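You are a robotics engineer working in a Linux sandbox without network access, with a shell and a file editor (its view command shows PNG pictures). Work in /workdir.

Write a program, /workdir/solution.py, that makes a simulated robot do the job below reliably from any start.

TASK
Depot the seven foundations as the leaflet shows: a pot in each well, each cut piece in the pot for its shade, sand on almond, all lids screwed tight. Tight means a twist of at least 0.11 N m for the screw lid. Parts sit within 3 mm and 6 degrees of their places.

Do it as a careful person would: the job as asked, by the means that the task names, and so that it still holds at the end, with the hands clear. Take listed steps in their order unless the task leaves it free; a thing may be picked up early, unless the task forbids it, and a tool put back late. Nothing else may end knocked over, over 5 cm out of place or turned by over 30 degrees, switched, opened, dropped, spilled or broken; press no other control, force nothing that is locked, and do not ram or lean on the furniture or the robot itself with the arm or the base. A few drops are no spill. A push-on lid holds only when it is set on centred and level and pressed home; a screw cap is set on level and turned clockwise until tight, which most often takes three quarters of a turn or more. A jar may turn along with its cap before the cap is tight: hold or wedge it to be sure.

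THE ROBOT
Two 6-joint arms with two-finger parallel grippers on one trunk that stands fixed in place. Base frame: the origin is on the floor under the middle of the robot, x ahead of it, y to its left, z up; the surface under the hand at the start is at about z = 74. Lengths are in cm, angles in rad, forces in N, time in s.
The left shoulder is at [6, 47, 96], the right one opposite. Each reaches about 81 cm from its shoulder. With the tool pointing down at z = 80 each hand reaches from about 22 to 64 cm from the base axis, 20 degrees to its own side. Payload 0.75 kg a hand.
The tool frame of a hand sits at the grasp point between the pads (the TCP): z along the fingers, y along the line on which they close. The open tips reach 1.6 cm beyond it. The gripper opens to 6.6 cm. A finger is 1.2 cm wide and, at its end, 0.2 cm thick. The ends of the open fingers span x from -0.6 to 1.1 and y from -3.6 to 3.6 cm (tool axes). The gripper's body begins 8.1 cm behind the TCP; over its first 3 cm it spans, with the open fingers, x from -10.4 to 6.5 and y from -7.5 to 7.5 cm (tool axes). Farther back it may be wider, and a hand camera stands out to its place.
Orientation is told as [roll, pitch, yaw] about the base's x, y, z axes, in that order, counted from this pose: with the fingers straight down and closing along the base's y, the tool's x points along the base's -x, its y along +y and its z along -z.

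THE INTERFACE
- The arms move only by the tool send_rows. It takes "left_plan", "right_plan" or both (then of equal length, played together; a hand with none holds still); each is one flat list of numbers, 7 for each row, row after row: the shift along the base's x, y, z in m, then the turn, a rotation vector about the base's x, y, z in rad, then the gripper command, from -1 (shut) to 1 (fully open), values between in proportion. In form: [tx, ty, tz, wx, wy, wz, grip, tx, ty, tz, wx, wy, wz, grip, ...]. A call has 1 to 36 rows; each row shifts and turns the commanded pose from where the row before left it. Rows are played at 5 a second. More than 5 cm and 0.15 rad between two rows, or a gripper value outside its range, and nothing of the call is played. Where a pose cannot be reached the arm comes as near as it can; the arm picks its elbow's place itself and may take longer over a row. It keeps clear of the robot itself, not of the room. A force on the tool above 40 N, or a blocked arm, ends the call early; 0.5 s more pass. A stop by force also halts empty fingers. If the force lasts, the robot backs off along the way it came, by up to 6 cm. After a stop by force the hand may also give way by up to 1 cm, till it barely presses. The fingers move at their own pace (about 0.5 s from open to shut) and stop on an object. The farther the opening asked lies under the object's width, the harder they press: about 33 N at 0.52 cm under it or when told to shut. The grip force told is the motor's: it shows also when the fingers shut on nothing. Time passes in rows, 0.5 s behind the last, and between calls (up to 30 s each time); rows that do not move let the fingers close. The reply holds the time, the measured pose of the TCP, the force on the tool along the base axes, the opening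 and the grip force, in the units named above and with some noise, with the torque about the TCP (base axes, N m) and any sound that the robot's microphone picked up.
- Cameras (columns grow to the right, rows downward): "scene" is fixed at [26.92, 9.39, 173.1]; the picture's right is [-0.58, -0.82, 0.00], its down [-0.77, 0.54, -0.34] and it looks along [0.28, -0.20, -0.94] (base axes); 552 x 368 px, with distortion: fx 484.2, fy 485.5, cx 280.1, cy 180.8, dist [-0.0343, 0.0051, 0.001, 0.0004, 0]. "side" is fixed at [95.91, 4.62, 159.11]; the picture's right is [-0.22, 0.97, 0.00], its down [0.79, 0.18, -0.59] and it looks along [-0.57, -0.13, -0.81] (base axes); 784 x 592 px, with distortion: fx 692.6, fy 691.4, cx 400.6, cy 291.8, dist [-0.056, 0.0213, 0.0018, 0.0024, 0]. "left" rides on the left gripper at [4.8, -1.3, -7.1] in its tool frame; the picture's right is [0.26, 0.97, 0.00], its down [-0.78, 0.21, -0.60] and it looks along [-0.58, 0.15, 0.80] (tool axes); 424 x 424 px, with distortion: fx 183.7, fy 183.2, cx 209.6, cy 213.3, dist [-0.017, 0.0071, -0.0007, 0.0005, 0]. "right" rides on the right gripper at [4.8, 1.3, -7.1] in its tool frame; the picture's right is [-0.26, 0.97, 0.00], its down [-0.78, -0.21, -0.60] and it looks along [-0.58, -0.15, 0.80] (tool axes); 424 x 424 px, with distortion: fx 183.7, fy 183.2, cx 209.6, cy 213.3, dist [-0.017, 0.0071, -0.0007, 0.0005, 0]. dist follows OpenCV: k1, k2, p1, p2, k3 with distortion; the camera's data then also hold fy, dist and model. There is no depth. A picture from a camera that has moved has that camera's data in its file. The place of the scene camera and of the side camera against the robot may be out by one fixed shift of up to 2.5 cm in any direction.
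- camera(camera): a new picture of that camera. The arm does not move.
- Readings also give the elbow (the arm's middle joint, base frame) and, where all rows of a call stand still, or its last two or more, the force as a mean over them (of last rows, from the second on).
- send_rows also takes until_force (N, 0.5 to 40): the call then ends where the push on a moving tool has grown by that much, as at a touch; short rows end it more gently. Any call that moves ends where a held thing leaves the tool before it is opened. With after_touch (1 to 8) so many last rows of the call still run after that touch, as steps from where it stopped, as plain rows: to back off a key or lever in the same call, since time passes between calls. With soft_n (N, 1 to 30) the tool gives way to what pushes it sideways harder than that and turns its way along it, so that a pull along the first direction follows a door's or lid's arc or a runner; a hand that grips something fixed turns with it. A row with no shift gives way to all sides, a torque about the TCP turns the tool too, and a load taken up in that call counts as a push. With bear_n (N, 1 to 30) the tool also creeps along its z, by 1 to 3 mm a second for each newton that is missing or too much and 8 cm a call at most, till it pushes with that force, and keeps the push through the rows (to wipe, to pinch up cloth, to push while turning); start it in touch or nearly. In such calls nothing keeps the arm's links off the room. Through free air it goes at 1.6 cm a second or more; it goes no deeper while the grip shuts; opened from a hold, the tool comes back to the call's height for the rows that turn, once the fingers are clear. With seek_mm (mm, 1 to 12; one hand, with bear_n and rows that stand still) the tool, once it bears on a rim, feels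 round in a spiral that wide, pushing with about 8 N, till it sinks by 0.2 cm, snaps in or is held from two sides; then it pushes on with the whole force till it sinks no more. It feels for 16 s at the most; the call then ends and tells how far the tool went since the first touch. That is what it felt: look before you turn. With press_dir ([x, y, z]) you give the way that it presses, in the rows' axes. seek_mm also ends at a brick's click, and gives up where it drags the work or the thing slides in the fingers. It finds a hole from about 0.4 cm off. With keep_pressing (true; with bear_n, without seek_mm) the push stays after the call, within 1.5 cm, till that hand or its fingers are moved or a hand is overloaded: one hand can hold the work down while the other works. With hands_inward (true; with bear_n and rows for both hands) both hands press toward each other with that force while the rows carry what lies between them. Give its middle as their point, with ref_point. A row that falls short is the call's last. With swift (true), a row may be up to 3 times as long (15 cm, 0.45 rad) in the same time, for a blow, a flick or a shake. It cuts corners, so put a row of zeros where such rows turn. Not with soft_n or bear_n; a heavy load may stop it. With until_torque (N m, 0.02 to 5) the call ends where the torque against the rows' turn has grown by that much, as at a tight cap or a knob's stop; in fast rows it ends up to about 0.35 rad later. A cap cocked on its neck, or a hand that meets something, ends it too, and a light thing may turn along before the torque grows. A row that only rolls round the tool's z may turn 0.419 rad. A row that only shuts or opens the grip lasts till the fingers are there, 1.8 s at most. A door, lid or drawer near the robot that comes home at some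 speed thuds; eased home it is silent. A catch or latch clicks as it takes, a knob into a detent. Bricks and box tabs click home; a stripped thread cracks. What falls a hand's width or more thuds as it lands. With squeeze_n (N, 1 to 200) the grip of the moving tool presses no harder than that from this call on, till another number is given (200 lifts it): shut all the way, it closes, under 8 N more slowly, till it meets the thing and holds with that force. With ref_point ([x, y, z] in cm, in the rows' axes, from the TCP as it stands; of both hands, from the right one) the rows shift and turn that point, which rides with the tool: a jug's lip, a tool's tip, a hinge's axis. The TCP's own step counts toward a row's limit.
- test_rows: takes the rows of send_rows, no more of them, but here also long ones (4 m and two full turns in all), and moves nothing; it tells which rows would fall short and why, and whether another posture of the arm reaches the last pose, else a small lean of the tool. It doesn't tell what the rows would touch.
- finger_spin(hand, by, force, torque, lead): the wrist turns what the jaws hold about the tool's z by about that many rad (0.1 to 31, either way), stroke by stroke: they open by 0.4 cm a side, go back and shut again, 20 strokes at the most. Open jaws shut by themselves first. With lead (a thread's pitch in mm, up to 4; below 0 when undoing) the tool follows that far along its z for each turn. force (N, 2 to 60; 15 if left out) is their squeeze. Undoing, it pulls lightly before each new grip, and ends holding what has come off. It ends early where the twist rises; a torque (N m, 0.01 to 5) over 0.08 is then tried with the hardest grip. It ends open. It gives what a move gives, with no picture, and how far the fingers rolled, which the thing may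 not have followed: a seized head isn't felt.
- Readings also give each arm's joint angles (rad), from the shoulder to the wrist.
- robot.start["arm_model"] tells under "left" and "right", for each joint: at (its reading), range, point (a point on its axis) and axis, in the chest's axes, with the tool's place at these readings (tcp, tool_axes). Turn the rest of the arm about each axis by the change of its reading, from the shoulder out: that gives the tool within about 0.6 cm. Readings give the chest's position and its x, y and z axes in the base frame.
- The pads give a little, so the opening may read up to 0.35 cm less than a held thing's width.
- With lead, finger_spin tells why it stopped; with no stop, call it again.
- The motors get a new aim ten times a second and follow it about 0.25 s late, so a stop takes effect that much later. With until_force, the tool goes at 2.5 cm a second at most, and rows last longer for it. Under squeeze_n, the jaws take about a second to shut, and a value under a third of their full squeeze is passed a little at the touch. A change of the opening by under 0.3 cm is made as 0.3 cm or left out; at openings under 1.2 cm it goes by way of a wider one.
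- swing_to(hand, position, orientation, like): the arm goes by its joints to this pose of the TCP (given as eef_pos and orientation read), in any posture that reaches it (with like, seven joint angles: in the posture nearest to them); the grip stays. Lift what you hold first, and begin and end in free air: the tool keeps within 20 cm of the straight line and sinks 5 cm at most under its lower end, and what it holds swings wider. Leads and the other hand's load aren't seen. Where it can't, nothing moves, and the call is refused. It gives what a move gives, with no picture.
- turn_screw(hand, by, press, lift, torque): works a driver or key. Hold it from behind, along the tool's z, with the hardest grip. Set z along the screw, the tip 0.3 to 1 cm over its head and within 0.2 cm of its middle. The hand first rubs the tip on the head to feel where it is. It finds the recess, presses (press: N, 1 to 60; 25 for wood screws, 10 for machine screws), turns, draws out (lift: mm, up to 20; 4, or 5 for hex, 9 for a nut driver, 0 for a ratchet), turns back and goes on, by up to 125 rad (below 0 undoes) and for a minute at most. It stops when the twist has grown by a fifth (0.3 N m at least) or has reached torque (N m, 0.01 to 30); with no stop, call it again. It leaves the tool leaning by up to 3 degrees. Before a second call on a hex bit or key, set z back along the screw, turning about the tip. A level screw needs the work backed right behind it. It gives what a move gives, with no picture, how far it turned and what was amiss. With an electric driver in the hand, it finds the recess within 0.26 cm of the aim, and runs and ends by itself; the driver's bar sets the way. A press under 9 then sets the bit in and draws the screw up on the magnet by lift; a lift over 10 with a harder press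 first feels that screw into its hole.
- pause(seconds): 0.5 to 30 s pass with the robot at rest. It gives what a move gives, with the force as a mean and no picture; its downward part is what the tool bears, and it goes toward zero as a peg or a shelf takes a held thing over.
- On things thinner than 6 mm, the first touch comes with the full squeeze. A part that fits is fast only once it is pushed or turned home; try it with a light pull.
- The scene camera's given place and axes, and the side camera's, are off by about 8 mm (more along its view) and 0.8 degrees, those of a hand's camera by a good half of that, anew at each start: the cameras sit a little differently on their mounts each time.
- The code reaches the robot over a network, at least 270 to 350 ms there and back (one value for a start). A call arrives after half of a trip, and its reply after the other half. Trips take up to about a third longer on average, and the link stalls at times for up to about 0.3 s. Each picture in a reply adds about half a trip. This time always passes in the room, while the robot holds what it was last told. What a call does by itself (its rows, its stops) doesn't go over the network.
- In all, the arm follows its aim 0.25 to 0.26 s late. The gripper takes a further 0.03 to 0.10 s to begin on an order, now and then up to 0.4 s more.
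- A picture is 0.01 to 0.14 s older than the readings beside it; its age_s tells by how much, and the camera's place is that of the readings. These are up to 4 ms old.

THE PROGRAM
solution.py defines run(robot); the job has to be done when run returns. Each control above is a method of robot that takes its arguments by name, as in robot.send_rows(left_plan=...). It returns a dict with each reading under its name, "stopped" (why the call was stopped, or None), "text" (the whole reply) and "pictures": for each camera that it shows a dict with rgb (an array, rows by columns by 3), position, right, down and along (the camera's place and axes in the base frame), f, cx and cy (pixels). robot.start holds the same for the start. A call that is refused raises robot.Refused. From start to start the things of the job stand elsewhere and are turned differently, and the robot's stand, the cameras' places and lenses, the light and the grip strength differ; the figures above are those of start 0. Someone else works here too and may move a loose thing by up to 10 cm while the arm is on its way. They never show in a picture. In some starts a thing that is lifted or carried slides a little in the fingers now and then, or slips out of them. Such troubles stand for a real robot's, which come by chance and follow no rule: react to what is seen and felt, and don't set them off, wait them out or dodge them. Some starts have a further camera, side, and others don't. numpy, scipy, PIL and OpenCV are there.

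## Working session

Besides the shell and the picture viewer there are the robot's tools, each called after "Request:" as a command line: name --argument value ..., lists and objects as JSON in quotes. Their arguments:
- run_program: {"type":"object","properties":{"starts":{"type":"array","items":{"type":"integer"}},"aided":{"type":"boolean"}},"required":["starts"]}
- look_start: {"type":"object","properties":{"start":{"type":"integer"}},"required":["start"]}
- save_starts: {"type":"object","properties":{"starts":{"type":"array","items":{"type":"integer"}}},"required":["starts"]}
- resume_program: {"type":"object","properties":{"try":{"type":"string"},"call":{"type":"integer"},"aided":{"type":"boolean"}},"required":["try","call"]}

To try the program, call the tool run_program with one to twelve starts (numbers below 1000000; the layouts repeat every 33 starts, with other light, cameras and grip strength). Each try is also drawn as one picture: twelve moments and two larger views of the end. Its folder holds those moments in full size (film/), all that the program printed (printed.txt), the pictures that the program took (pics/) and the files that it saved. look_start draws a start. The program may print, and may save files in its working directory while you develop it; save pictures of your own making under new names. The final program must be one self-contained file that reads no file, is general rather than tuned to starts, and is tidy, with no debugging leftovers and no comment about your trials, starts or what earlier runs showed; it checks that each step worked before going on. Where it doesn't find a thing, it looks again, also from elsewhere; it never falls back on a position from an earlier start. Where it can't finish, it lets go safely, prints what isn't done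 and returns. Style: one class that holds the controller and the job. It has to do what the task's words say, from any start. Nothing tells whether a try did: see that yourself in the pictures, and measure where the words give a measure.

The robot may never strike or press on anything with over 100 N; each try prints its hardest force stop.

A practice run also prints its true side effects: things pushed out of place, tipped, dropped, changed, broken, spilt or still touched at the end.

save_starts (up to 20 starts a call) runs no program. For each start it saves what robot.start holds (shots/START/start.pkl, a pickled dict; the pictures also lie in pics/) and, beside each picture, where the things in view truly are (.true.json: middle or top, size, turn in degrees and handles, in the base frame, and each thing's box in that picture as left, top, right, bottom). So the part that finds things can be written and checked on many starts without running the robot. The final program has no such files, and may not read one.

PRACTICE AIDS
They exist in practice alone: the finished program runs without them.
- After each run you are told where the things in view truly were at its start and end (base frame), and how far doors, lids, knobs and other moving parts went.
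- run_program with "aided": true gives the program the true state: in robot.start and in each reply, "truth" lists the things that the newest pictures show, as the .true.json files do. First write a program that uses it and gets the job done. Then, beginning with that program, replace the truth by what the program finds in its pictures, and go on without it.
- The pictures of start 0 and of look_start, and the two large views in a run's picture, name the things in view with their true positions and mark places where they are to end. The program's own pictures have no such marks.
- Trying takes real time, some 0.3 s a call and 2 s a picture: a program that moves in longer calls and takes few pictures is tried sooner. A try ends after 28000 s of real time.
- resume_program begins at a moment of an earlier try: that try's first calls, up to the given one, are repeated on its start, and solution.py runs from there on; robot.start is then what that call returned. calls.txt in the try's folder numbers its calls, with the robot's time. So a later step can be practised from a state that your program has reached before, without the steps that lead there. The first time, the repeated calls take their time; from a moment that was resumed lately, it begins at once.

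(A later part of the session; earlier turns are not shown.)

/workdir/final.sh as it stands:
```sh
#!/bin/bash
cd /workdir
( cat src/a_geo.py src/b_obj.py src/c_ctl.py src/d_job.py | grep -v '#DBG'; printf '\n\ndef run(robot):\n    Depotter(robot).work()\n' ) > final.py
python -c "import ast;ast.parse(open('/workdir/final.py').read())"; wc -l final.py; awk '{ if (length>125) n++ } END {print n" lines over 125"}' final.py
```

Request:
run_program --starts '[400,401,402,403,404,405,406,407]' --aided true

```text
start 400: the program ran to its end; ended at 649 s after 341 calls; force stops 0; side effects: none; picture: runs/051_start400/film.png
truly, at the start (base frame, cm): square pot middle [33.6, 29.2, 75.2], turned -168.0 degrees; square pot middle [59.0, 28.2, 75.2], turned -26.0 degrees; square pot middle [48.4, 28.6, 75.2], turned 171.0 degrees; square pot middle [31.8, -14.4, 75.7], turned 83.0 degrees; square pot middle [36.2, -6.0, 76.0], turned 149.0 degrees; square pot middle [33.8, 7.9, 76.0], turned -118.0 degrees; cut cocoa piece middle [57.6, 9.5, 81.6], turned -90.0 degrees; cut chestnut piece middle [57.6, 4.5, 81.5], turned -90.0 degrees; cut amber piece middle [57.6, -0.5, 81.5], turned -90.0 degrees; cut toffee piece middle [57.6, -5.5, 81.5], turned -90.0 degrees; cut honey piece middle [57.6, -10.5, 81.5], turned -90.0 degrees; cut almond piece middle [57.6, -15.5, 81.5], turned -90.0 degrees; cut sand piece middle [57.6, -20.5, 81.5], turned -90.0 degrees; screw lid middle [53.6, -38.1, 74.5], turned -174.0 degrees; screw lid middle [50.0, -29.8, 75.3], turned -90.0 degrees; screw lid middle [43.2, -29.8, 75.3], turned -90.0 degrees
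truly, at the end (base frame, cm): square pot middle [33.6, 29.2, 75.2], turned -168.0 degrees; square pot middle [59.0, 28.2, 75.2], turned -26.0 degrees; square pot middle [48.4, 28.6, 75.2], turned 171.0 degrees; square pot middle [48.0, 10.3, 76.4], turned -90.0 degrees; square pot middle [36.2, -6.0, 76.0], turned 149.0 degrees; square pot middle [33.8, 7.9, 76.0], turned -118.0 degrees; cut cocoa piece middle [47.9, 10.7, 76.2], turned -100.0 degrees; cut chestnut piece middle [57.6, 4.5, 81.5], turned -90.0 degrees; cut amber piece middle [57.6, -0.5, 81.5], turned -90.0 degrees; cut toffee piece middle [57.6, -5.5, 81.5], turned -90.0 degrees; cut honey piece middle [57.6, -10.5, 81.5], turned -90.0 degrees; cut almond piece middle [57.6, -15.5, 81.5], turned -90.0 degrees; cut sand piece middle [57.6, -20.5, 81.5], turned -90.0 degrees; screw lid middle [53.6, -38.1, 74.5], turned -174.0 degrees; screw lid middle [50.0, -29.8, 75.3], turned -90.0 degrees; screw lid middle [43.2, -29.8, 75.3], turned -90.0 degrees

start 401: the program ran to its end; ended at 517 s after 293 calls; force stops 0; side effects: none; picture: runs/051_start401/film.png
truly, at the start (base frame, cm): square pot middle [29.4, 14.8, 75.2], turned 28.0 degrees; square pot middle [65.0, 21.5, 75.2], turned -38.0 degrees; square pot middle [45.6, 23.5, 75.2], turned 85.0 degrees; square pot middle [49.8, 15.2, 76.0], turned 129.0 degrees; square pot middle [30.8, -2.0, 75.6], turned 40.0 degrees; square pot middle [43.7, 16.2, 76.0], turned -18.0 degrees; cut cocoa piece middle [57.6, 4.5, 81.6], turned -90.0 degrees; cut chestnut piece middle [57.6, -0.5, 81.5], turned -90.0 degrees; cut amber piece middle [57.6, -5.5, 81.5], turned -90.0 degrees; cut toffee piece middle [57.6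, -10.5, 81.5], turned -90.0 degrees; cut honey piece middle [57.6, -15.5, 81.5], turned -90.0 degrees; cut almond piece middle [57.6, -20.5, 81.5], turned -90.0 degrees; cut sand piece middle [57.6, -25.5, 81.5], turned -90.0 degrees; screw lid middle [49.0, -48.2, 74.5], turned -155.0 degrees; screw lid middle [48.7, -38.3, 75.3], turned 88.0 degrees; screw lid middle [43.2, -34.8, 75.3], turned -90.0 degrees
truly, at the end (base frame, cm): square pot middle [29.4, 14.8, 75.2], turned 28.0 degrees; square pot middle [65.0, 21.5, 75.2], turned -38.0 degrees; square pot middle [45.6, 23.5, 75.2], turned 85.0 degrees; square pot middle [49.8, 15.2, 76.0], turned 129.0 degrees; square pot middle [47.9, -20.0, 76.4], turned 0.0 degrees; square pot middle [43.7, 16.2, 76.0], turned -18.0 degrees; cut cocoa piece middle [57.6, 4.5, 81.6], turned -90.0 degrees; cut chestnut piece middle [57.6, -0.5, 81.5], turned -90.0 degrees; cut amber piece middle [57.6, -5.5, 81.5], turned -90.0 degrees; cut toffee piece middle [57.6, -10.5, 81.5], turned -90.0 degrees; cut honey piece middle [48.1, -19.7, 76.2], turned 180.0 degrees; cut almond piece middle [57.6, -20.5, 81.5], turned -90.0 degrees; cut sand piece middle [57.6, -25.5, 81.5], turned -90.0 degrees; screw lid middle [49.0, -48.2, 74.5], turned -155.0 degrees; screw lid middle [48.7, -38.3, 75.3], turned 88.0 degrees; screw lid middle [43.2, -34.8, 75.3], turned -90.0 degrees

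start 402: the program ran to its end; ended at 670 s after 380 calls; force stops 0; side effects: none; picture: runs/051_start402/film.png
truly, at the start (base frame, cm): square pot middle [59.3, 22.3, 76.0], turned -152.0 degrees; square pot middle [48.1, 30.1, 75.2], turned -87.0 degrees; square pot middle [29.6, 12.0, 75.2], turned 156.0 degrees; square pot middle [51.9, 16.9, 76.0], turned -25.0 degrees; square pot middle [36.8, 29.4, 75.2], turned -122.0 degrees; square pot middle [36.9, 15.9, 76.0], turned 33.0 degrees; cut cocoa piece middle [57.6, 9.5, 81.6], turned -90.0 degrees; cut chestnut piece middle [57.6, 4.5, 81.5], turned -90.0 degrees; cut amber piece middle [57.6, -0.5, 81.5], turned -90.0 degrees; cut toffee piece middle [57.6, -5.5, 81.5], turned -90.0 degrees; cut honey piece middle [57.6, -10.5, 81.5], turned -90.0 degrees; cut almond piece middle [57.6, -15.5, 81.5], turned -90.0 degrees; cut sand piece middle [57.6, -20.5, 81.5], turned -90.0 degrees; screw lid middle [53.2, -41.8, 74.5], turned -132.0 degrees; screw lid middle [49.8, -33.1, 75.3], turned -170.0 degrees; screw lid middle [43.1, -31.4, 75.3], turned -138.0 degrees
truly, at the end (base frame, cm): square pot middle [59.3, 22.3, 76.0], turned -152.0 degrees; square pot middle [48.1, 30.1, 75.2], turned -87.0 degrees; square pot middle [48.0, -2.3, 76.4], turned -180.0 degrees; square pot middle [51.9, 16.9, 76.0], turned -25.0 degrees; square pot middle [36.8, 29.4, 75.2], turned -122.0 degrees; square pot middle [36.9, 15.9, 76.0], turned 33.0 degrees; cut cocoa piece middle [57.6, 9.5, 81.6], turned -90.0 degrees; cut chestnut piece middle [57.6, 4.5, 81.5], turned -90.0 degrees; cut amber piece middle [47.6, -2.3, 76.2], turned -85.0 degrees; cut toffee piece middle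 [57.6, -5.5, 81.5], turned -90.0 degrees; cut honey piece middle [57.6, -10.5, 81.5], turned -90.0 degrees; cut almond piece middle [57.6, -15.5, 81.5], turned -90.0 degrees; cut sand piece middle [57.6, -20.5, 81.5], turned -90.0 degrees; screw lid middle [53.2, -41.8, 74.5], turned -132.0 degrees; screw lid middle [49.8, -33.1, 75.3], turned -170.0 degrees; screw lid middle [43.1, -31.4, 75.3], turned -138.0 degrees

start 403: the program ran to its end; ended at 575 s after 336 calls; force stops 0; side effects: none; picture: runs/051_start403/film.png
truly, at the start (base frame, cm): square pot middle [44.7, 31.1, 75.2], turned -70.0 degrees; square pot middle [42.9, 20.5, 76.0], turned 157.0 degrees; square pot middle [57.1, 20.1, 76.0], turned 165.0 degrees; square pot middle [33.4, 23.0, 75.9], turned -5.0 degrees; square pot middle [38.8, 12.4, 76.0], turned -21.0 degrees; square pot middle [32.1, 6.5, 75.8], turned -136.0 degrees; cut cocoa piece middle [57.6, 9.5, 81.6], turned -90.0 degrees; cut chestnut piece middle [57.6, 4.5, 81.5], turned -90.0 degrees; cut amber piece middle [57.6, -0.5, 81.5], turned -90.0 degrees; cut toffee piece middle [57.6, -5.5, 81.5], turned -90.0 degrees; cut honey piece middle [57.6, -10.5, 81.5], turned -90.0 degrees; cut almond piece middle [57.6, -15.5, 81.5], turned -90.0 degrees; cut sand piece middle [57.6, -20.5, 81.5], turned -90.0 degrees; screw lid middle [56.3, -26.3, 75.3], turned -81.0 degrees; screw lid middle [50.0, -29.8, 75.3], turned -90.0 degrees; screw lid middle [43.0, -28.8, 75.3], turned 14.0 degrees
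truly, at the end (base frame, cm): square pot middle [44.7, 31.1, 75.2], turned -70.0 degrees; square pot middle [42.9, 20.5, 76.0], turned 157.0 degrees; square pot middle [57.1, 20.1, 76.0], turned 165.0 degrees; square pot middle [33.4, 23.2, 75.8], turned -3.0 degrees; square pot middle [38.8, 12.4, 76.0], turned -21.0 degrees; square pot middle [47.9, -15.0, 76.4], turned 180.0 degrees; cut cocoa piece middle [57.6, 9.5, 81.6], turned -90.0 degrees; cut chestnut piece middle [57.6, 4.5, 81.5], turned -90.0 degrees; cut amber piece middle [57.6, -0.5, 81.5], turned -90.0 degrees; cut toffee piece middle [57.6, -5.5, 81.5], turned -90.0 degrees; cut honey piece middle [47.8, -14.7, 76.2], turned -172.0 degrees; cut almond piece middle [57.6, -15.5, 81.5], turned -90.0 degrees; cut sand piece middle [57.6, -20.5, 81.5], turned -90.0 degrees; screw lid middle [56.3, -26.3, 75.3], turned -81.0 degrees; screw lid middle [50.0, -29.8, 75.3], turned -90.0 degrees; screw lid middle [43.0, -28.8, 75.3], turned 14.0 degrees

start 404: the program ran to its end; ended at 729 s after 394 calls; force stops 0; side effects: none; picture: runs/051_start404/film.png
truly, at the start (base frame, cm): square pot middle [32.1, 4.8, 75.8], turned -100.0 degrees; square pot middle [67.4, 24.8, 75.2], turned -132.0 degrees; square pot middle [30.7, -3.3, 75.2], turned -5.0 degrees; square pot middle [30.3, 11.4, 75.2], turned 37.0 degrees; square pot middle [43.1, 21.1, 76.0], turned 45.0 degrees; square pot middle [38.6, 13.8, 76.0], turned -19.0 degrees; cut cocoa piece middle [57.6, 9.5, 81.6], turned -90.0 degrees; cut chestnut piece middle [57.6, 4.5, 81.5], turned -90.0 degrees; cut amber piece middle [57.6, -0.5, 81.5], turned -90.0 degrees; cut toffee piece middle [57.6,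 -5.5, 81.5], turned -90.0 degrees; cut honey piece middle [57.6, -10.5, 81.5], turned -90.0 degrees; cut almond piece middle [57.6, -15.5, 81.5], turned -90.0 degrees; cut sand piece middle [57.6, -20.5, 81.5], turned -90.0 degrees; screw lid middle [64.8, -35.9, 74.5], turned -158.0 degrees; screw lid middle [49.0, -27.6, 75.3], turned -100.0 degrees; screw lid middle [43.2, -29.8, 75.3], turned -90.0 degrees
truly, at the end (base frame, cm): square pot middle [31.9, 4.8, 75.8], turned -97.0 degrees; square pot middle [67.4, 24.8, 75.2], turned -132.0 degrees; square pot middle [47.9, 4.0, 76.4], turned 0.0 degrees; square pot middle [30.3, 11.4, 75.2], turned 37.0 degrees; square pot middle [43.1, 21.1, 76.0], turned 45.0 degrees; square pot middle [38.6, 13.8, 76.0], turned -19.0 degrees; cut cocoa piece middle [57.6, 9.5, 81.6], turned -90.0 degrees; cut chestnut piece middle [47.7, 4.3, 76.2], turned -100.0 degrees; cut amber piece middle [57.6, -0.5, 81.5], turned -90.0 degrees; cut toffee piece middle [57.6, -5.5, 81.5], turned -90.0 degrees; cut honey piece middle [57.6, -10.5, 81.5], turned -90.0 degrees; cut almond piece middle [57.6, -15.5, 81.5], turned -90.0 degrees; cut sand piece middle [57.6, -20.5, 81.5], turned -90.0 degrees; screw lid middle [64.8, -35.9, 74.5], turned -158.0 degrees; screw lid middle [49.0, -27.6, 75.3], turned -100.0 degrees; screw lid middle [43.2, -29.8, 75.3], turned -90.0 degrees

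start 405: the program ran to its end; ended at 705 s after 417 calls; force stops 0; side effects: none; picture: runs/051_start405/film.png
truly, at the start (base frame, cm): square pot middle [51.9, 32.3, 75.2], turned -78.0 degrees; square pot middle [47.1, 21.3, 76.0], turned 69.0 degrees; square pot middle [67.2, 19.6, 75.2], turned -50.0 degrees; square pot middle [37.1, 3.0, 76.0], turned 126.0 degrees; square pot middle [31.2, 15.5, 75.7], turned -126.0 degrees; square pot middle [32.6, 27.2, 75.2], turned -39.0 degrees; cut cocoa piece middle [57.6, 9.5, 81.6], turned -90.0 degrees; cut chestnut piece middle [57.6, 4.5, 81.5], turned -90.0 degrees; cut amber piece middle [57.6, -0.5, 81.5], turned -90.0 degrees; cut toffee piece middle [57.6, -5.5, 81.5], turned -90.0 degrees; cut honey piece middle [57.6, -10.5, 81.5], turned -90.0 degrees; cut almond piece middle [57.6, -15.5, 81.5], turned -90.0 degrees; cut sand piece middle [57.6, -20.5, 81.5], turned -90.0 degrees; screw lid middle [46.9, -40.0, 74.5], turned 69.0 degrees; screw lid middle [50.0, -29.8, 75.3], turned -90.0 degrees; screw lid middle [43.2, -29.8, 75.3], turned -90.0 degrees
truly, at the end (base frame, cm): square pot middle [51.9, 32.3, 75.2], turned -78.0 degrees; square pot middle [47.1, 21.3, 76.0], turned 69.0 degrees; square pot middle [67.2, 19.6, 75.2], turned -50.0 degrees; square pot middle [48.0, 4.0, 76.4], turned -179.0 degrees; square pot middle [31.2, 15.5, 75.7], turned -126.0 degrees; square pot middle [32.6, 27.2, 75.2], turned -39.0 degrees; cut cocoa piece middle [57.6, 9.5, 81.6], turned -90.0 degrees; cut chestnut piece middle [48.2, 4.1, 76.2], turned -70.0 degrees; cut amber piece middle [57.6, -0.5, 81.5], turned -90.0 degrees; cut toffee piece middle [57.6, -5.5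, 81.5], turned -90.0 degrees; cut honey piece middle [57.6, -10.5, 81.5], turned -90.0 degrees; cut almond piece middle [57.6, -15.5, 81.5], turned -90.0 degrees; cut sand piece middle [57.6, -20.5, 81.5], turned -90.0 degrees; screw lid middle [46.9, -40.0, 74.5], turned 69.0 degrees; screw lid middle [50.0, -29.8, 75.3], turned -90.0 degrees; screw lid middle [43.2, -29.8, 75.3], turned -90.0 degrees

start 406: the program ran to its end; ended at 643 s after 336 calls; force stops 0; side effects: none; picture: runs/051_start406/film.png
truly, at the start (base frame, cm): square pot middle [39.6, 28.5, 75.2], turned -157.0 degrees; square pot middle [38.9, 19.6, 76.0], turned -165.0 degrees; square pot middle [31.5, 4.9, 75.7], turned 44.0 degrees; square pot middle [51.2, 30.0, 75.2], turned -2.0 degrees; square pot middle [60.5, 24.7, 75.6], turned 58.0 degrees; square pot middle [35.3, -4.2, 76.0], turned 168.0 degrees; cut cocoa piece middle [57.6, 9.5, 81.6], turned -90.0 degrees; cut chestnut piece middle [57.6, 4.5, 81.5], turned -90.0 degrees; cut amber piece middle [57.6, -0.5, 81.5], turned -90.0 degrees; cut toffee piece middle [57.6, -5.5, 81.5], turned -90.0 degrees; cut honey piece middle [57.6, -10.5, 81.5], turned -90.0 degrees; cut almond piece middle [57.6, -15.5, 81.5], turned -90.0 degrees; cut sand piece middle [57.6, -20.5, 81.5], turned -90.0 degrees; screw lid middle [59.0, -27.6, 75.3], turned -179.0 degrees; screw lid middle [50.7, -31.4, 75.3], turned 25.0 degrees; screw lid middle [43.2, -29.8, 75.3], turned -90.0 degrees
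truly, at the end (base frame, cm): square pot middle [39.6, 28.5, 75.2], turned -157.0 degrees; square pot middle [38.9, 19.6, 76.0], turned -165.0 degrees; square pot middle [31.4, 4.9, 75.7], turned 44.0 degrees; square pot middle [51.2, 30.0, 75.2], turned -2.0 degrees; square pot middle [60.5, 24.8, 75.6], turned 59.0 degrees; square pot middle [48.0, 10.2, 76.4], turned -88.0 degrees; cut cocoa piece middle [47.9, 9.9, 76.2], turned -116.0 degrees; cut chestnut piece middle [57.6, 4.5, 81.5], turned -90.0 degrees; cut amber piece middle [57.6, -0.5, 81.5], turned -90.0 degrees; cut toffee piece middle [57.6, -5.5, 81.5], turned -90.0 degrees; cut honey piece middle [57.6, -10.5, 81.5], turned -90.0 degrees; cut almond piece middle [57.6, -15.5, 81.5], turned -90.0 degrees; cut sand piece middle [57.6, -20.5, 81.5], turned -90.0 degrees; screw lid middle [59.0, -27.6, 75.3], turned -179.0 degrees; screw lid middle [50.7, -31.4, 75.3], turned 25.0 degrees; screw lid middle [43.2, -29.8, 75.3], turned -90.0 degrees

start 407: the program ran to its end; ended at 777 s after 431 calls; force stops 0; side effects: none; picture: runs/051_start407/film.png
truly, at the start (base frame, cm): square pot middle [28.7, 12.7, 75.2], turned -92.0 degrees; square pot middle [30.4, 18.3, 75.2], turned -2.0 degrees; square pot middle [43.2, 24.1, 75.7], turned -110.0 degrees; square pot middle [55.4, 19.6, 76.0], turned 133.0 degrees; square pot middle [42.3, 31.9, 75.2], turned -152.0 degrees; square pot middle [30.2, -21.1, 75.2], turned 89.0 degrees; cut cocoa piece middle [57.6, 9.5, 81.6], turned -90.0 degrees; cut chestnut piece middle [57.6, 4.5, 81.5], turned -90.0 degrees; cut amber piece middle [57.6, -0.5, 81.5], turned -90.0 degrees; cut toffee piece middle [57.6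, -5.5, 81.5], turned -90.0 degrees; cut honey piece middle [57.6, -10.5, 81.5], turned -90.0 degrees; cut almond piece middle [57.6, -15.5, 81.5], turned -90.0 degrees; cut sand piece middle [57.6, -20.5, 81.5], turned -90.0 degrees; screw lid middle [58.6, -38.9, 74.5], turned -2.0 degrees; screw lid middle [50.0, -29.8, 75.3], turned -90.0 degrees; screw lid middle [43.2, -28.0, 75.3], turned 170.0 degrees
truly, at the end (base frame, cm): square pot middle [28.7, 12.7, 75.2], turned -92.0 degrees; square pot middle [30.4, 18.3, 75.2], turned -2.0 degrees; square pot middle [43.2, 24.2, 75.6], turned -108.0 degrees; square pot middle [55.4, 19.6, 76.0], turned 133.0 degrees; square pot middle [42.3, 31.9, 75.2], turned -152.0 degrees; square pot middle [48.0, -2.4, 76.4], turned 90.0 degrees; cut cocoa piece middle [57.6, 9.5, 81.6], turned -90.0 degrees; cut chestnut piece middle [57.6, 4.5, 81.5], turned -90.0 degrees; cut amber piece middle [48.1, -2.6, 76.2], turned -82.0 degrees; cut toffee piece middle [57.6, -5.5, 81.5], turned -90.0 degrees; cut honey piece middle [57.6, -10.5, 81.5], turned -90.0 degrees; cut almond piece middle [57.6, -15.5, 81.5], turned -90.0 degrees; cut sand piece middle [57.6, -20.5, 81.5], turned -90.0 degrees; screw lid middle [58.6, -38.9, 74.5], turned -2.0 degrees; screw lid middle [50.0, -29.8, 75.3], turned -90.0 degrees; screw lid middle [43.2, -28.0, 75.3], turned 170.0 degrees
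```

```bash
cd /workdir; for d in runs/051*; do echo == $d; grep -a "WELL\|   at \|let go\|piece \|under\|REDO\|inspect\|screwed\|pull\|STOP\|LOST\|Error\|^end" $d/out.txt | grep -av "^pick" | cut -c1-150; done
```

```text
== runs/051_start400
WELL cocoa
   let go [ 0.01 -0.01 -0.   -0.   -0.    0.  ] 4.27 0.1
   let go [-0.03  0.04 -0.26  0.    0.   -0.  ] 4.27 0.0
   at [ 0.01 -0.05  0.12  0.    0.   -0.  ] tries 13 call 98
   let go [ 0.08  0.16 -0.    0.01 -0.    0.01] 2.51 0.0
   piece cocoa piece 3 [2.12, 1.98, 1.89, 1.97] [0.89] [0.11 0.16] pot [ 0.06 -0.02] TRUE 1,1
   piece cocoa piece 3 [2.05, 1.95, 1.76, 1.97] [0.86] [-0.08  0.36] pot [-0.04  0.1 ] TRUE -1,3
   let go [-0.01  0.05  0.19 -0.    0.   -0.  ] 4.38 0.0
   let go [-0.03 -0.02 -0.03 -0.   -0.   -0.01] 4.4 0.1
REDO [-0.1   0.42] 34
   screwed 1.45 -0.09 True TRUE -1,4 call 241
   inspect 1.77 34 0.94 [-0.1   0.42] TRUE -1,4 call 244
      pull 0 0.0 0.01 [3.1, -3.2, -2.8]
      pull 1 0.04 0.03 [8.0, -6.5, -2.9]
   let go [ 0.11 -0.   -0.09  0.   -0.   -0.  ] 4.4 0.1
   piece cocoa piece 3 [2.13, 1.96, 1.8, 1.95] [0.93] [-0.11  0.42] pot [-0.02  0.05] TRUE -1,4
end cocoa lid False TRUE -1,4 341
== runs/051_start401
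WELL honey
   let go [ 0.05 -0.04 -0.06 -0.    0.    0.  ] 4.28 0.0
   at [ 0.   -0.04  0.23  0.   -0.   -0.  ] tries 7 call 74
   let go [ 0.01  0.02  0.02 -0.    0.   -0.  ] 2.48 0.0
   piece honey piece 3 [2.11, 1.93, 1.81, 1.95] [0.82] [-0.05 -0.07] pot [0.05 0.02] TRUE -1,-1
   piece honey piece 3 [2.0, 1.89, 1.81, 2.0] [0.96] [0.24 0.24] pot [-0.    0.01] TRUE 3,2
   let go [ 0.02  0.   -0.04  0.   -0.    0.01] 4.4 0.1
   let go [-0.04 -0.01 -0.   -0.    0.   -0.  ] 4.4 0.0
REDO [0.15 0.25] 25
   screwed 1.57 -0.1 True TRUE 2,2 call 212
   inspect 1.75 21 0.78 [0.16 0.18] TRUE 2,2 call 214
      pull 0 -0.01 0.05 [-3.2, -1.5, 0.1]
      pull 1 -0.0 0.01 [7.0, 4.2, -2.0]
   let go [ 0.01 -0.    0.   -0.    0.    0.  ] 4.4 0.0
   piece honey piece 3 [2.04, 1.92, 1.68, 1.86] [0.78] [0.18 0.22] pot [-0.04 -0.05] TRUE 2,3
end honey lid False TRUE 2,3 293
== runs/051_start402
WELL amber
   let go [-0.04 -0.09 -0.29 -0.    0.   -0.  ] 4.27 0.0
LOST pot  [-0.19  2.65 80.45] 4.27 call 58
   at [ 0.04  0.01  0.02 -0.   -0.01  0.  ] tries 3 call 83
   let go [-0.05  0.05  0.    0.    0.01 -0.  ] 2.52 0.0
   piece amber piece 3 [2.22, 2.09, 1.95, 2.08] [0.93] [0.08 0.02] pot [-0.02 -0.  ] TRUE 0,0
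   piece amber piece 3 [2.22, 2.09, 2.0, 2.09] [0.92] [-0.27  0.1 ] pot [-0.05  0.03] TRUE -3,1
   let go [-0.02  0.   -0.02  0.    0.    0.  ] 4.39 0.1
REDO [-0.27  0.03] 24
   screwed 1.65 0.08 True TRUE -3,0 call 244
   inspect 1.78 27 0.96 [-0.35 -0.  ] TRUE -3,0 call 247
      pull 0 -0.01 0.07 [8.1, 9.3, -3.3]
      pull 1 0.02 0.05 [7.3, 7.7, -2.1]
   let go [-0.02  0.   -0.1  -0.    0.   -0.  ] 4.39 0.0
   piece amber piece 3 [2.2, 2.03, 1.95, 2.04] [0.93] [-0.3   0.03] pot [0.   0.03] TRUE -4,0
end amber lid False TRUE -4,0 380
== runs/051_start403
WELL honey
   let go [ 0.05 -0.1  -0.1  -0.    0.   -0.  ] 4.26 0.1
   at [-0.02  0.02  0.05  0.   -0.   -0.  ] tries 11 call 82
   let go [ 0.06  0.05  0.05  0.   -0.   -0.  ] 2.51 0.0
   piece honey piece 3 [2.0, 1.78, 1.59, 1.85] [0.78] [0.06 0.01] pot [ 0.04 -0.02] TRUE -
   piece honey piece 3 [1.99, 1.9, 1.71, 1.81] [0.75] [-0.41  0.09] pot [-0.05 -0.05] TRUE -
   let go [-0.1   0.05 -0.03  0.    0.    0.  ] 4.37 0.0
REDO [-0.36  0.1 ] 19
   screwed 1.54 -0.16 True TRUE - call 238
   inspect 1.61 22 0.88 [-0.44  0.09] TRUE - call 240
      pull 0 -0.03 0.06 [2.2, 1.8, 4.5]
      pull 1 0.16 0.05 [7.9, 6.5, -2.8]
   let go [ 0.03 -0.02 -0.05  0.   -0.    0.  ] 4.41 0.1
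   piece honey piece 3 [2.01, 1.96, 1.74, 1.9] [0.79] [-0.18  0.3 ] pot [-0.   -0.07] TRUE -
end honey lid False TRUE - 336
== runs/051_start404
WELL chestnut
   let go [ 0.15 -0.11  0.49 -0.   -0.    0.  ] 4.27 0.0
   at [-0.01 -0.    0.05  0.01 -0.   -0.01] tries 15 call 83
   let go [ 0.11 -0.01  0.04 -0.   -0.    0.01] 2.49 0.1
   piece chestnut piece 3 [2.18, 1.97, 1.96, 2.04] [0.89] [-0.03 -0.04] pot [0.05 0.01] TRUE 0,-1
   piece chestnut piece 3 [2.18, 2.01, 1.91, 2.07] [0.92] [-0.26  0.27] pot [-0.04  0.07] TRUE -3,3
   let go [-0.    0.04  0.01  0.    0.   -0.  ] 4.4 0.1
   let go [-0.02  0.03 -0.06  0.   -0.   -0.  ] 4.4 0.1
REDO [-0.24  0.29] 29
   screwed 1.49 -0.03 True TRUE -2,3 call 271
   inspect 1.84 27 1.0 [-0.25  0.37] TRUE -2,3 call 274
      pull 0 -0.02 0.07 [8.3, -7.8, -3.9]
      pull 1 0.01 0.03 [8.8, -7.4, -3.6]
   let go [ 0.03  0.09 -0.09  0.   -0.    0.  ] 4.4 0.1
   piece chestnut piece 3 [2.11, 1.96, 1.74, 1.95] [0.86] [-0.22  0.32] pot [-0.04  0.04] TRUE -2,3
end chestnut lid False TRUE -2,3 394
== runs/051_start405
WELL chestnut
   let go [ 0.11 -0.2   0.47 -0.   -0.   -0.  ] 4.27 0.1
   at [ 0.02 -0.04 -0.03  0.    0.   -0.01] tries 7 call 79
   let go [ 0.08  0.11  0.02  0.   -0.    0.01] 2.48 0.0
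   piece chestnut piece 3 [2.21, 2.13, 2.07, 2.01] [0.91] [0.06 0.  ] pot [ 0.07 -0.04] TRUE 1,0
   piece chestnut piece 3 [2.19, 2.0, 2.0, 2.06] [0.91] [0.28 0.17] pot [0.02 0.07] TRUE 2,2
   let go [ 0.1  -0.05  0.07 -0.   -0.    0.  ] 4.42 0.0
REDO [0.28 0.21] 31
   screwed 1.49 0.01 True TRUE 2,2 call 265
   inspect 1.81 25 0.81 [0.28 0.22] TRUE 2,2 call 268
      pull 0 0.01 0.06 [9.4, -8.9, -2.9]
      pull 1 0.14 0.03 [1.7, -2.1, -4.0]
   let go [-0.02  0.07 -0.02  0.    0.   -0.  ] 4.38 0.1
   piece chestnut piece 3 [2.18, 2.01, 1.95, 2.05] [0.88] [0.26 0.12] pot [0.02 0.04] TRUE 2,1
end chestnut lid False TRUE 2,1 417
== runs/051_start406
WELL cocoa
   let go [-0.13  0.1  -0.22  0.    0.   -0.  ] 4.28 0.0
   at [-0.01  0.01 -0.16 -0.01  0.01  0.03] tries 6 call 77
   let go [ 0.07  0.11  0.01  0.01 -0.    0.  ] 2.49 0.0
   piece cocoa piece 3 [2.27, 1.98, 2.09, 2.16] [0.9] [0.05 0.08] pot [ 0.01 -0.  ] TRUE 1,1
   piece cocoa piece 3 [2.09, 1.87, 2.0, 2.03] [0.86] [-0.03 -0.37] pot [-0.05 -0.02] TRUE -1,-3
   let go [-0.13 -0.02 -0.06 -0.    0.01 -0.  ] 4.41 0.1
   let go [ 0.19  0.04  0.05  0.   -0.01  0.  ] 4.41 0.0
REDO [-0.03 -0.32] 28
   screwed 1.53 -0.1 True TRUE 0,-3 call 207
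   inspect 1.81 25 0.96 [-0.05 -0.29] TRUE 0,-3 call 210
      pull 0 -0.0 0.26 [9.3, -7.4, 0.1]
      pull 1 -0.01 0.36 [3.8, -3.2, -1.8]
      pull 2 0.05 0.31 [-0.9, 1.5, -4.5]
      pull 3 0.13 0.32 [9.2, -7.3, -4.8]
      pull 4 0.3 0.38 [8.9, -7.2, -5.4]
      pull 5 0.33 0.33 [4.9, -4.6, -5.8]
      pull 6 0.85 0.05 [5.0, -6.1, -2.5]
   let go [-0.02 -0.08 -0.06 -0.   -0.    0.  ] 4.41 0.0
   piece cocoa piece 3 [2.18, 2.01, 1.92, 2.1] [0.89] [-0.09 -0.32] pot [ 0.03 -0.01] TRUE -1,-3
end cocoa lid False TRUE -1,-3 336
== runs/051_start407
WELL amber
   let go [-0.01 -0.03 -0.05 -0.    0.    0.  ] 4.26 0.0
   at [ 0.04  0.02 -0.11  0.01  0.   -0.  ] tries 3 call 71
   let go [ 0.02 -0.08 -0.02 -0.   -0.   -0.  ] 2.48 0.1
   piece amber piece 3 [2.1, 2.05, 1.89, 2.03] [0.89] [-0.06  0.24] pot [ 0.07 -0.  ] TRUE -1,3
   piece amber piece 3 [2.17, 2.01, 2.01, 2.02] [0.94] [ 0.24 -0.13] pot [ 0.06 -0.09] TRUE 2,-1
   let go [ 0.03 -0.05 -0.   -0.   -0.    0.  ] 4.39 0.0
   let go [-0.06 -0.09 -0.06 -0.    0.    0.  ] 4.39 0.0
REDO [ 0.24 -0.12] 31
   screwed 1.58 0.09 True TRUE 2,-2 call 312
   inspect 1.88 29 1.0 [ 0.14 -0.18] TRUE 2,-2 call 315
      pull 0 -0.03 0.02 [7.6, 8.5, -3.1]
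      pull 1 0.05 0.02 [2.1, 2.7, -5.0]
   let go [ 0.02  0.06 -0.06  0.    0.   -0.  ] 4.39 0.1
   piece amber piece 3 [2.21, 1.98, 1.99, 2.04] [0.95] [ 0.19 -0.17] pot [-0.04 -0.07] TRUE 1,-2
end amber lid False TRUE 1,-2 431
```

```bash
cd /workdir; for d in runs/051*; do echo == $d; sed -n '/inspect/,/pull 0/p' $d/out.txt | grep -a "^      -\?[0-9.]*:\|release\|SOUND" | awk '{ if ($1=="release") printf "| R%s ", $2; else if ($1=="SOUND") printf "<%s> ", $0; else printf "%s ", $1 }'; echo; done; grep -a -B6 -A8 LOST runs/051_start402/out.txt | cut -c1-160
```

```text
== runs/051_start400
6.05:0.20 5.75:0.01 5.45:0.00 5.15:0.04 4.85:0.01 4.55:0.03 4.25:0.03 3.95:0.01 3.65:0.01 3.35:0.05 3.05:0.05 2.75:0.03 | R28 2.45:0.10 2.16:0.04 1.86:0.03 1.57:0.01 1.27:0.03 0.98:0.04 0.68:0.07 0.39:0.04 0.09:0.04 -0.20:0.05 -0.50:0.06 | R8 
== runs/051_start401
5.90:0.13 5.60:0.06 5.30:0.02 5.00:0.01 4.70:0.01 4.40:0.02 4.10:0.04 3.80:0.09 3.50:0.04 3.20:0.07 2.90:0.06 2.60:0.08 | R13 2.32:0.04 2.04:0.03 1.75:0.01 1.47:0.02 1.19:0.02 0.91:0.04 0.63:0.04 0.35:0.04 0.06:0.02 -0.22:0.07 -0.50:0.04 | R5 
== runs/051_start402
5.70:0.01 5.40:0.05 5.10:0.06 4.80:0.02 4.50:0.02 | R14 4.20:0.01 3.90:0.05 3.60:0.02 3.30:0.01 3.00:0.03 | R5 2.70:0.01 2.40:0.02 2.10:0.02 1.80:0.02 1.50:0.01 | R6 1.20:0.01 0.90:0.03 0.60:0.05 0.30:0.01 0.00:0.00 | R2 -0.25:0.03 -0.50:0.02 | R6 
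== runs/051_start403
6.05:0.19 5.75:0.06 5.45:0.05 5.15:0.02 4.85:0.02 4.55:0.08 4.25:0.05 3.95:0.05 3.65:0.02 3.35:0.04 3.05:0.03 2.75:0.02 | R8 2.45:0.01 2.16:0.05 1.86:0.03 1.57:0.06 1.27:0.02 0.98:0.11 0.68:0.08 0.39:0.01 0.09:0.02 -0.20:0.01 -0.50:0.01 | R30 
== runs/051_start404
6.15:0.12 5.85:0.01 5.55:0.02 5.25:0.04 4.95:0.04 | R22 4.65:0.03 4.35:0.02 4.05:0.03 3.75:0.02 3.45:0.00 | R2 3.15:0.03 2.85:0.01 2.55:0.01 2.25:0.02 1.95:0.04 | R5 1.65:0.00 1.35:0.02 1.05:0.02 0.75:0.00 0.45:0.03 | R6 0.21:0.01 -0.02:0.02 -0.26:0.05 -0.50:0.02 | R6 
== runs/051_start405
6.30:0.09 6.00:0.00 5.70:0.01 5.40:0.06 5.10:0.02 | R10 4.80:0.00 4.50:0.03 4.20:0.05 3.90:0.03 3.60:0.07 | R17 3.30:0.04 3.00:0.02 2.70:0.02 2.40:0.04 2.10:0.03 | R11 1.80:0.00 1.50:0.02 1.20:0.03 0.90:0.02 0.60:0.05 | R4 0.33:0.06 0.05:0.04 -0.22:0.03 -0.50:0.00 | R7 
== runs/051_start406
6.20:0.16 5.90:0.04 5.60:0.08 5.30:0.05 5.00:0.06 4.70:0.10 4.40:0.06 4.10:0.05 3.80:0.05 3.50:0.04 3.20:0.08 2.90:0.00 | R10 2.62:0.05 2.33:0.01 2.05:0.01 1.77:0.03 1.48:0.01 1.20:0.08 0.92:0.06 0.63:0.00 0.35:0.00 0.07:0.03 -0.22:0.03 -0.50:0.04 | R45 
== runs/051_start407
6.15:0.10 5.85:0.01 5.55:0.00 5.25:0.04 4.95:0.05 | R12 4.65:0.03 4.35:0.03 4.05:0.01 3.75:0.05 3.45:0.01 | R7 3.15:0.02 2.85:0.02 2.55:0.01 2.25:0.05 1.95:0.07 | R4 1.65:0.02 1.35:0.03 1.05:0.00 0.75:0.00 0.45:0.03 | R6 0.21:0.05 -0.02:0.05 -0.26:0.03 -0.50:0.01 | R4 
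   sight 1.18 [ 0.1   0.03 -0.11] 44
   grip 3.55 10.8 [-0.08 -0.12 -0.06] 55.5
   hold 1.08 [ 0.17  0.11 -0.08]
   inserted [-0.02  0.03  0.07  0.    0.   -0.  ]
   let go [-0.04 -0.09 -0.29 -0.    0.   -0.  ] 4.27 0.0
   neck amber 0.8 47 [-0.02 -0.01]
LOST pot  [-0.19  2.65 80.45] 4.27 call 58
search pot right [-0.02  3.18 75.27]
   neck cocoa 0.48 49 [-0.02  0.03]
   neck chestnut 0.4 59 [ 0.08 -0.01]
   neck amber 1.22 119 [-0.03  0.  ]
pick amber piece right -37 [ 9.6  5.  81.1] call 68
   sight 1.5 [ 0.04  0.11 -0.13] 177
   grip 1.7 2.8 [-0.03  0.04 -0.  ] 57.0
   hold 1.59 [ 0.06  0.1  -0.  ]
```

```bash
cd /workdir; cp -r src src_bak12; ./final.sh && python chk.py && cp final.py solution.py; md5sum solution.py; wc -l solution.py; grep -n "DBG\|robot\.n\b\|self\.note(" solution.py | head
```

```text
1884 final.py
 lines over 125
unused def __init__
agreement unused {'score', 'count'}
self attrs undefined set()
robot attrs {'start', 'Refused', 'send_rows', 'camera'}
fields never read {None}
5bd8f223d2c62345b0b7c3a4386e3e76  solution.py
1884 solution.py
```

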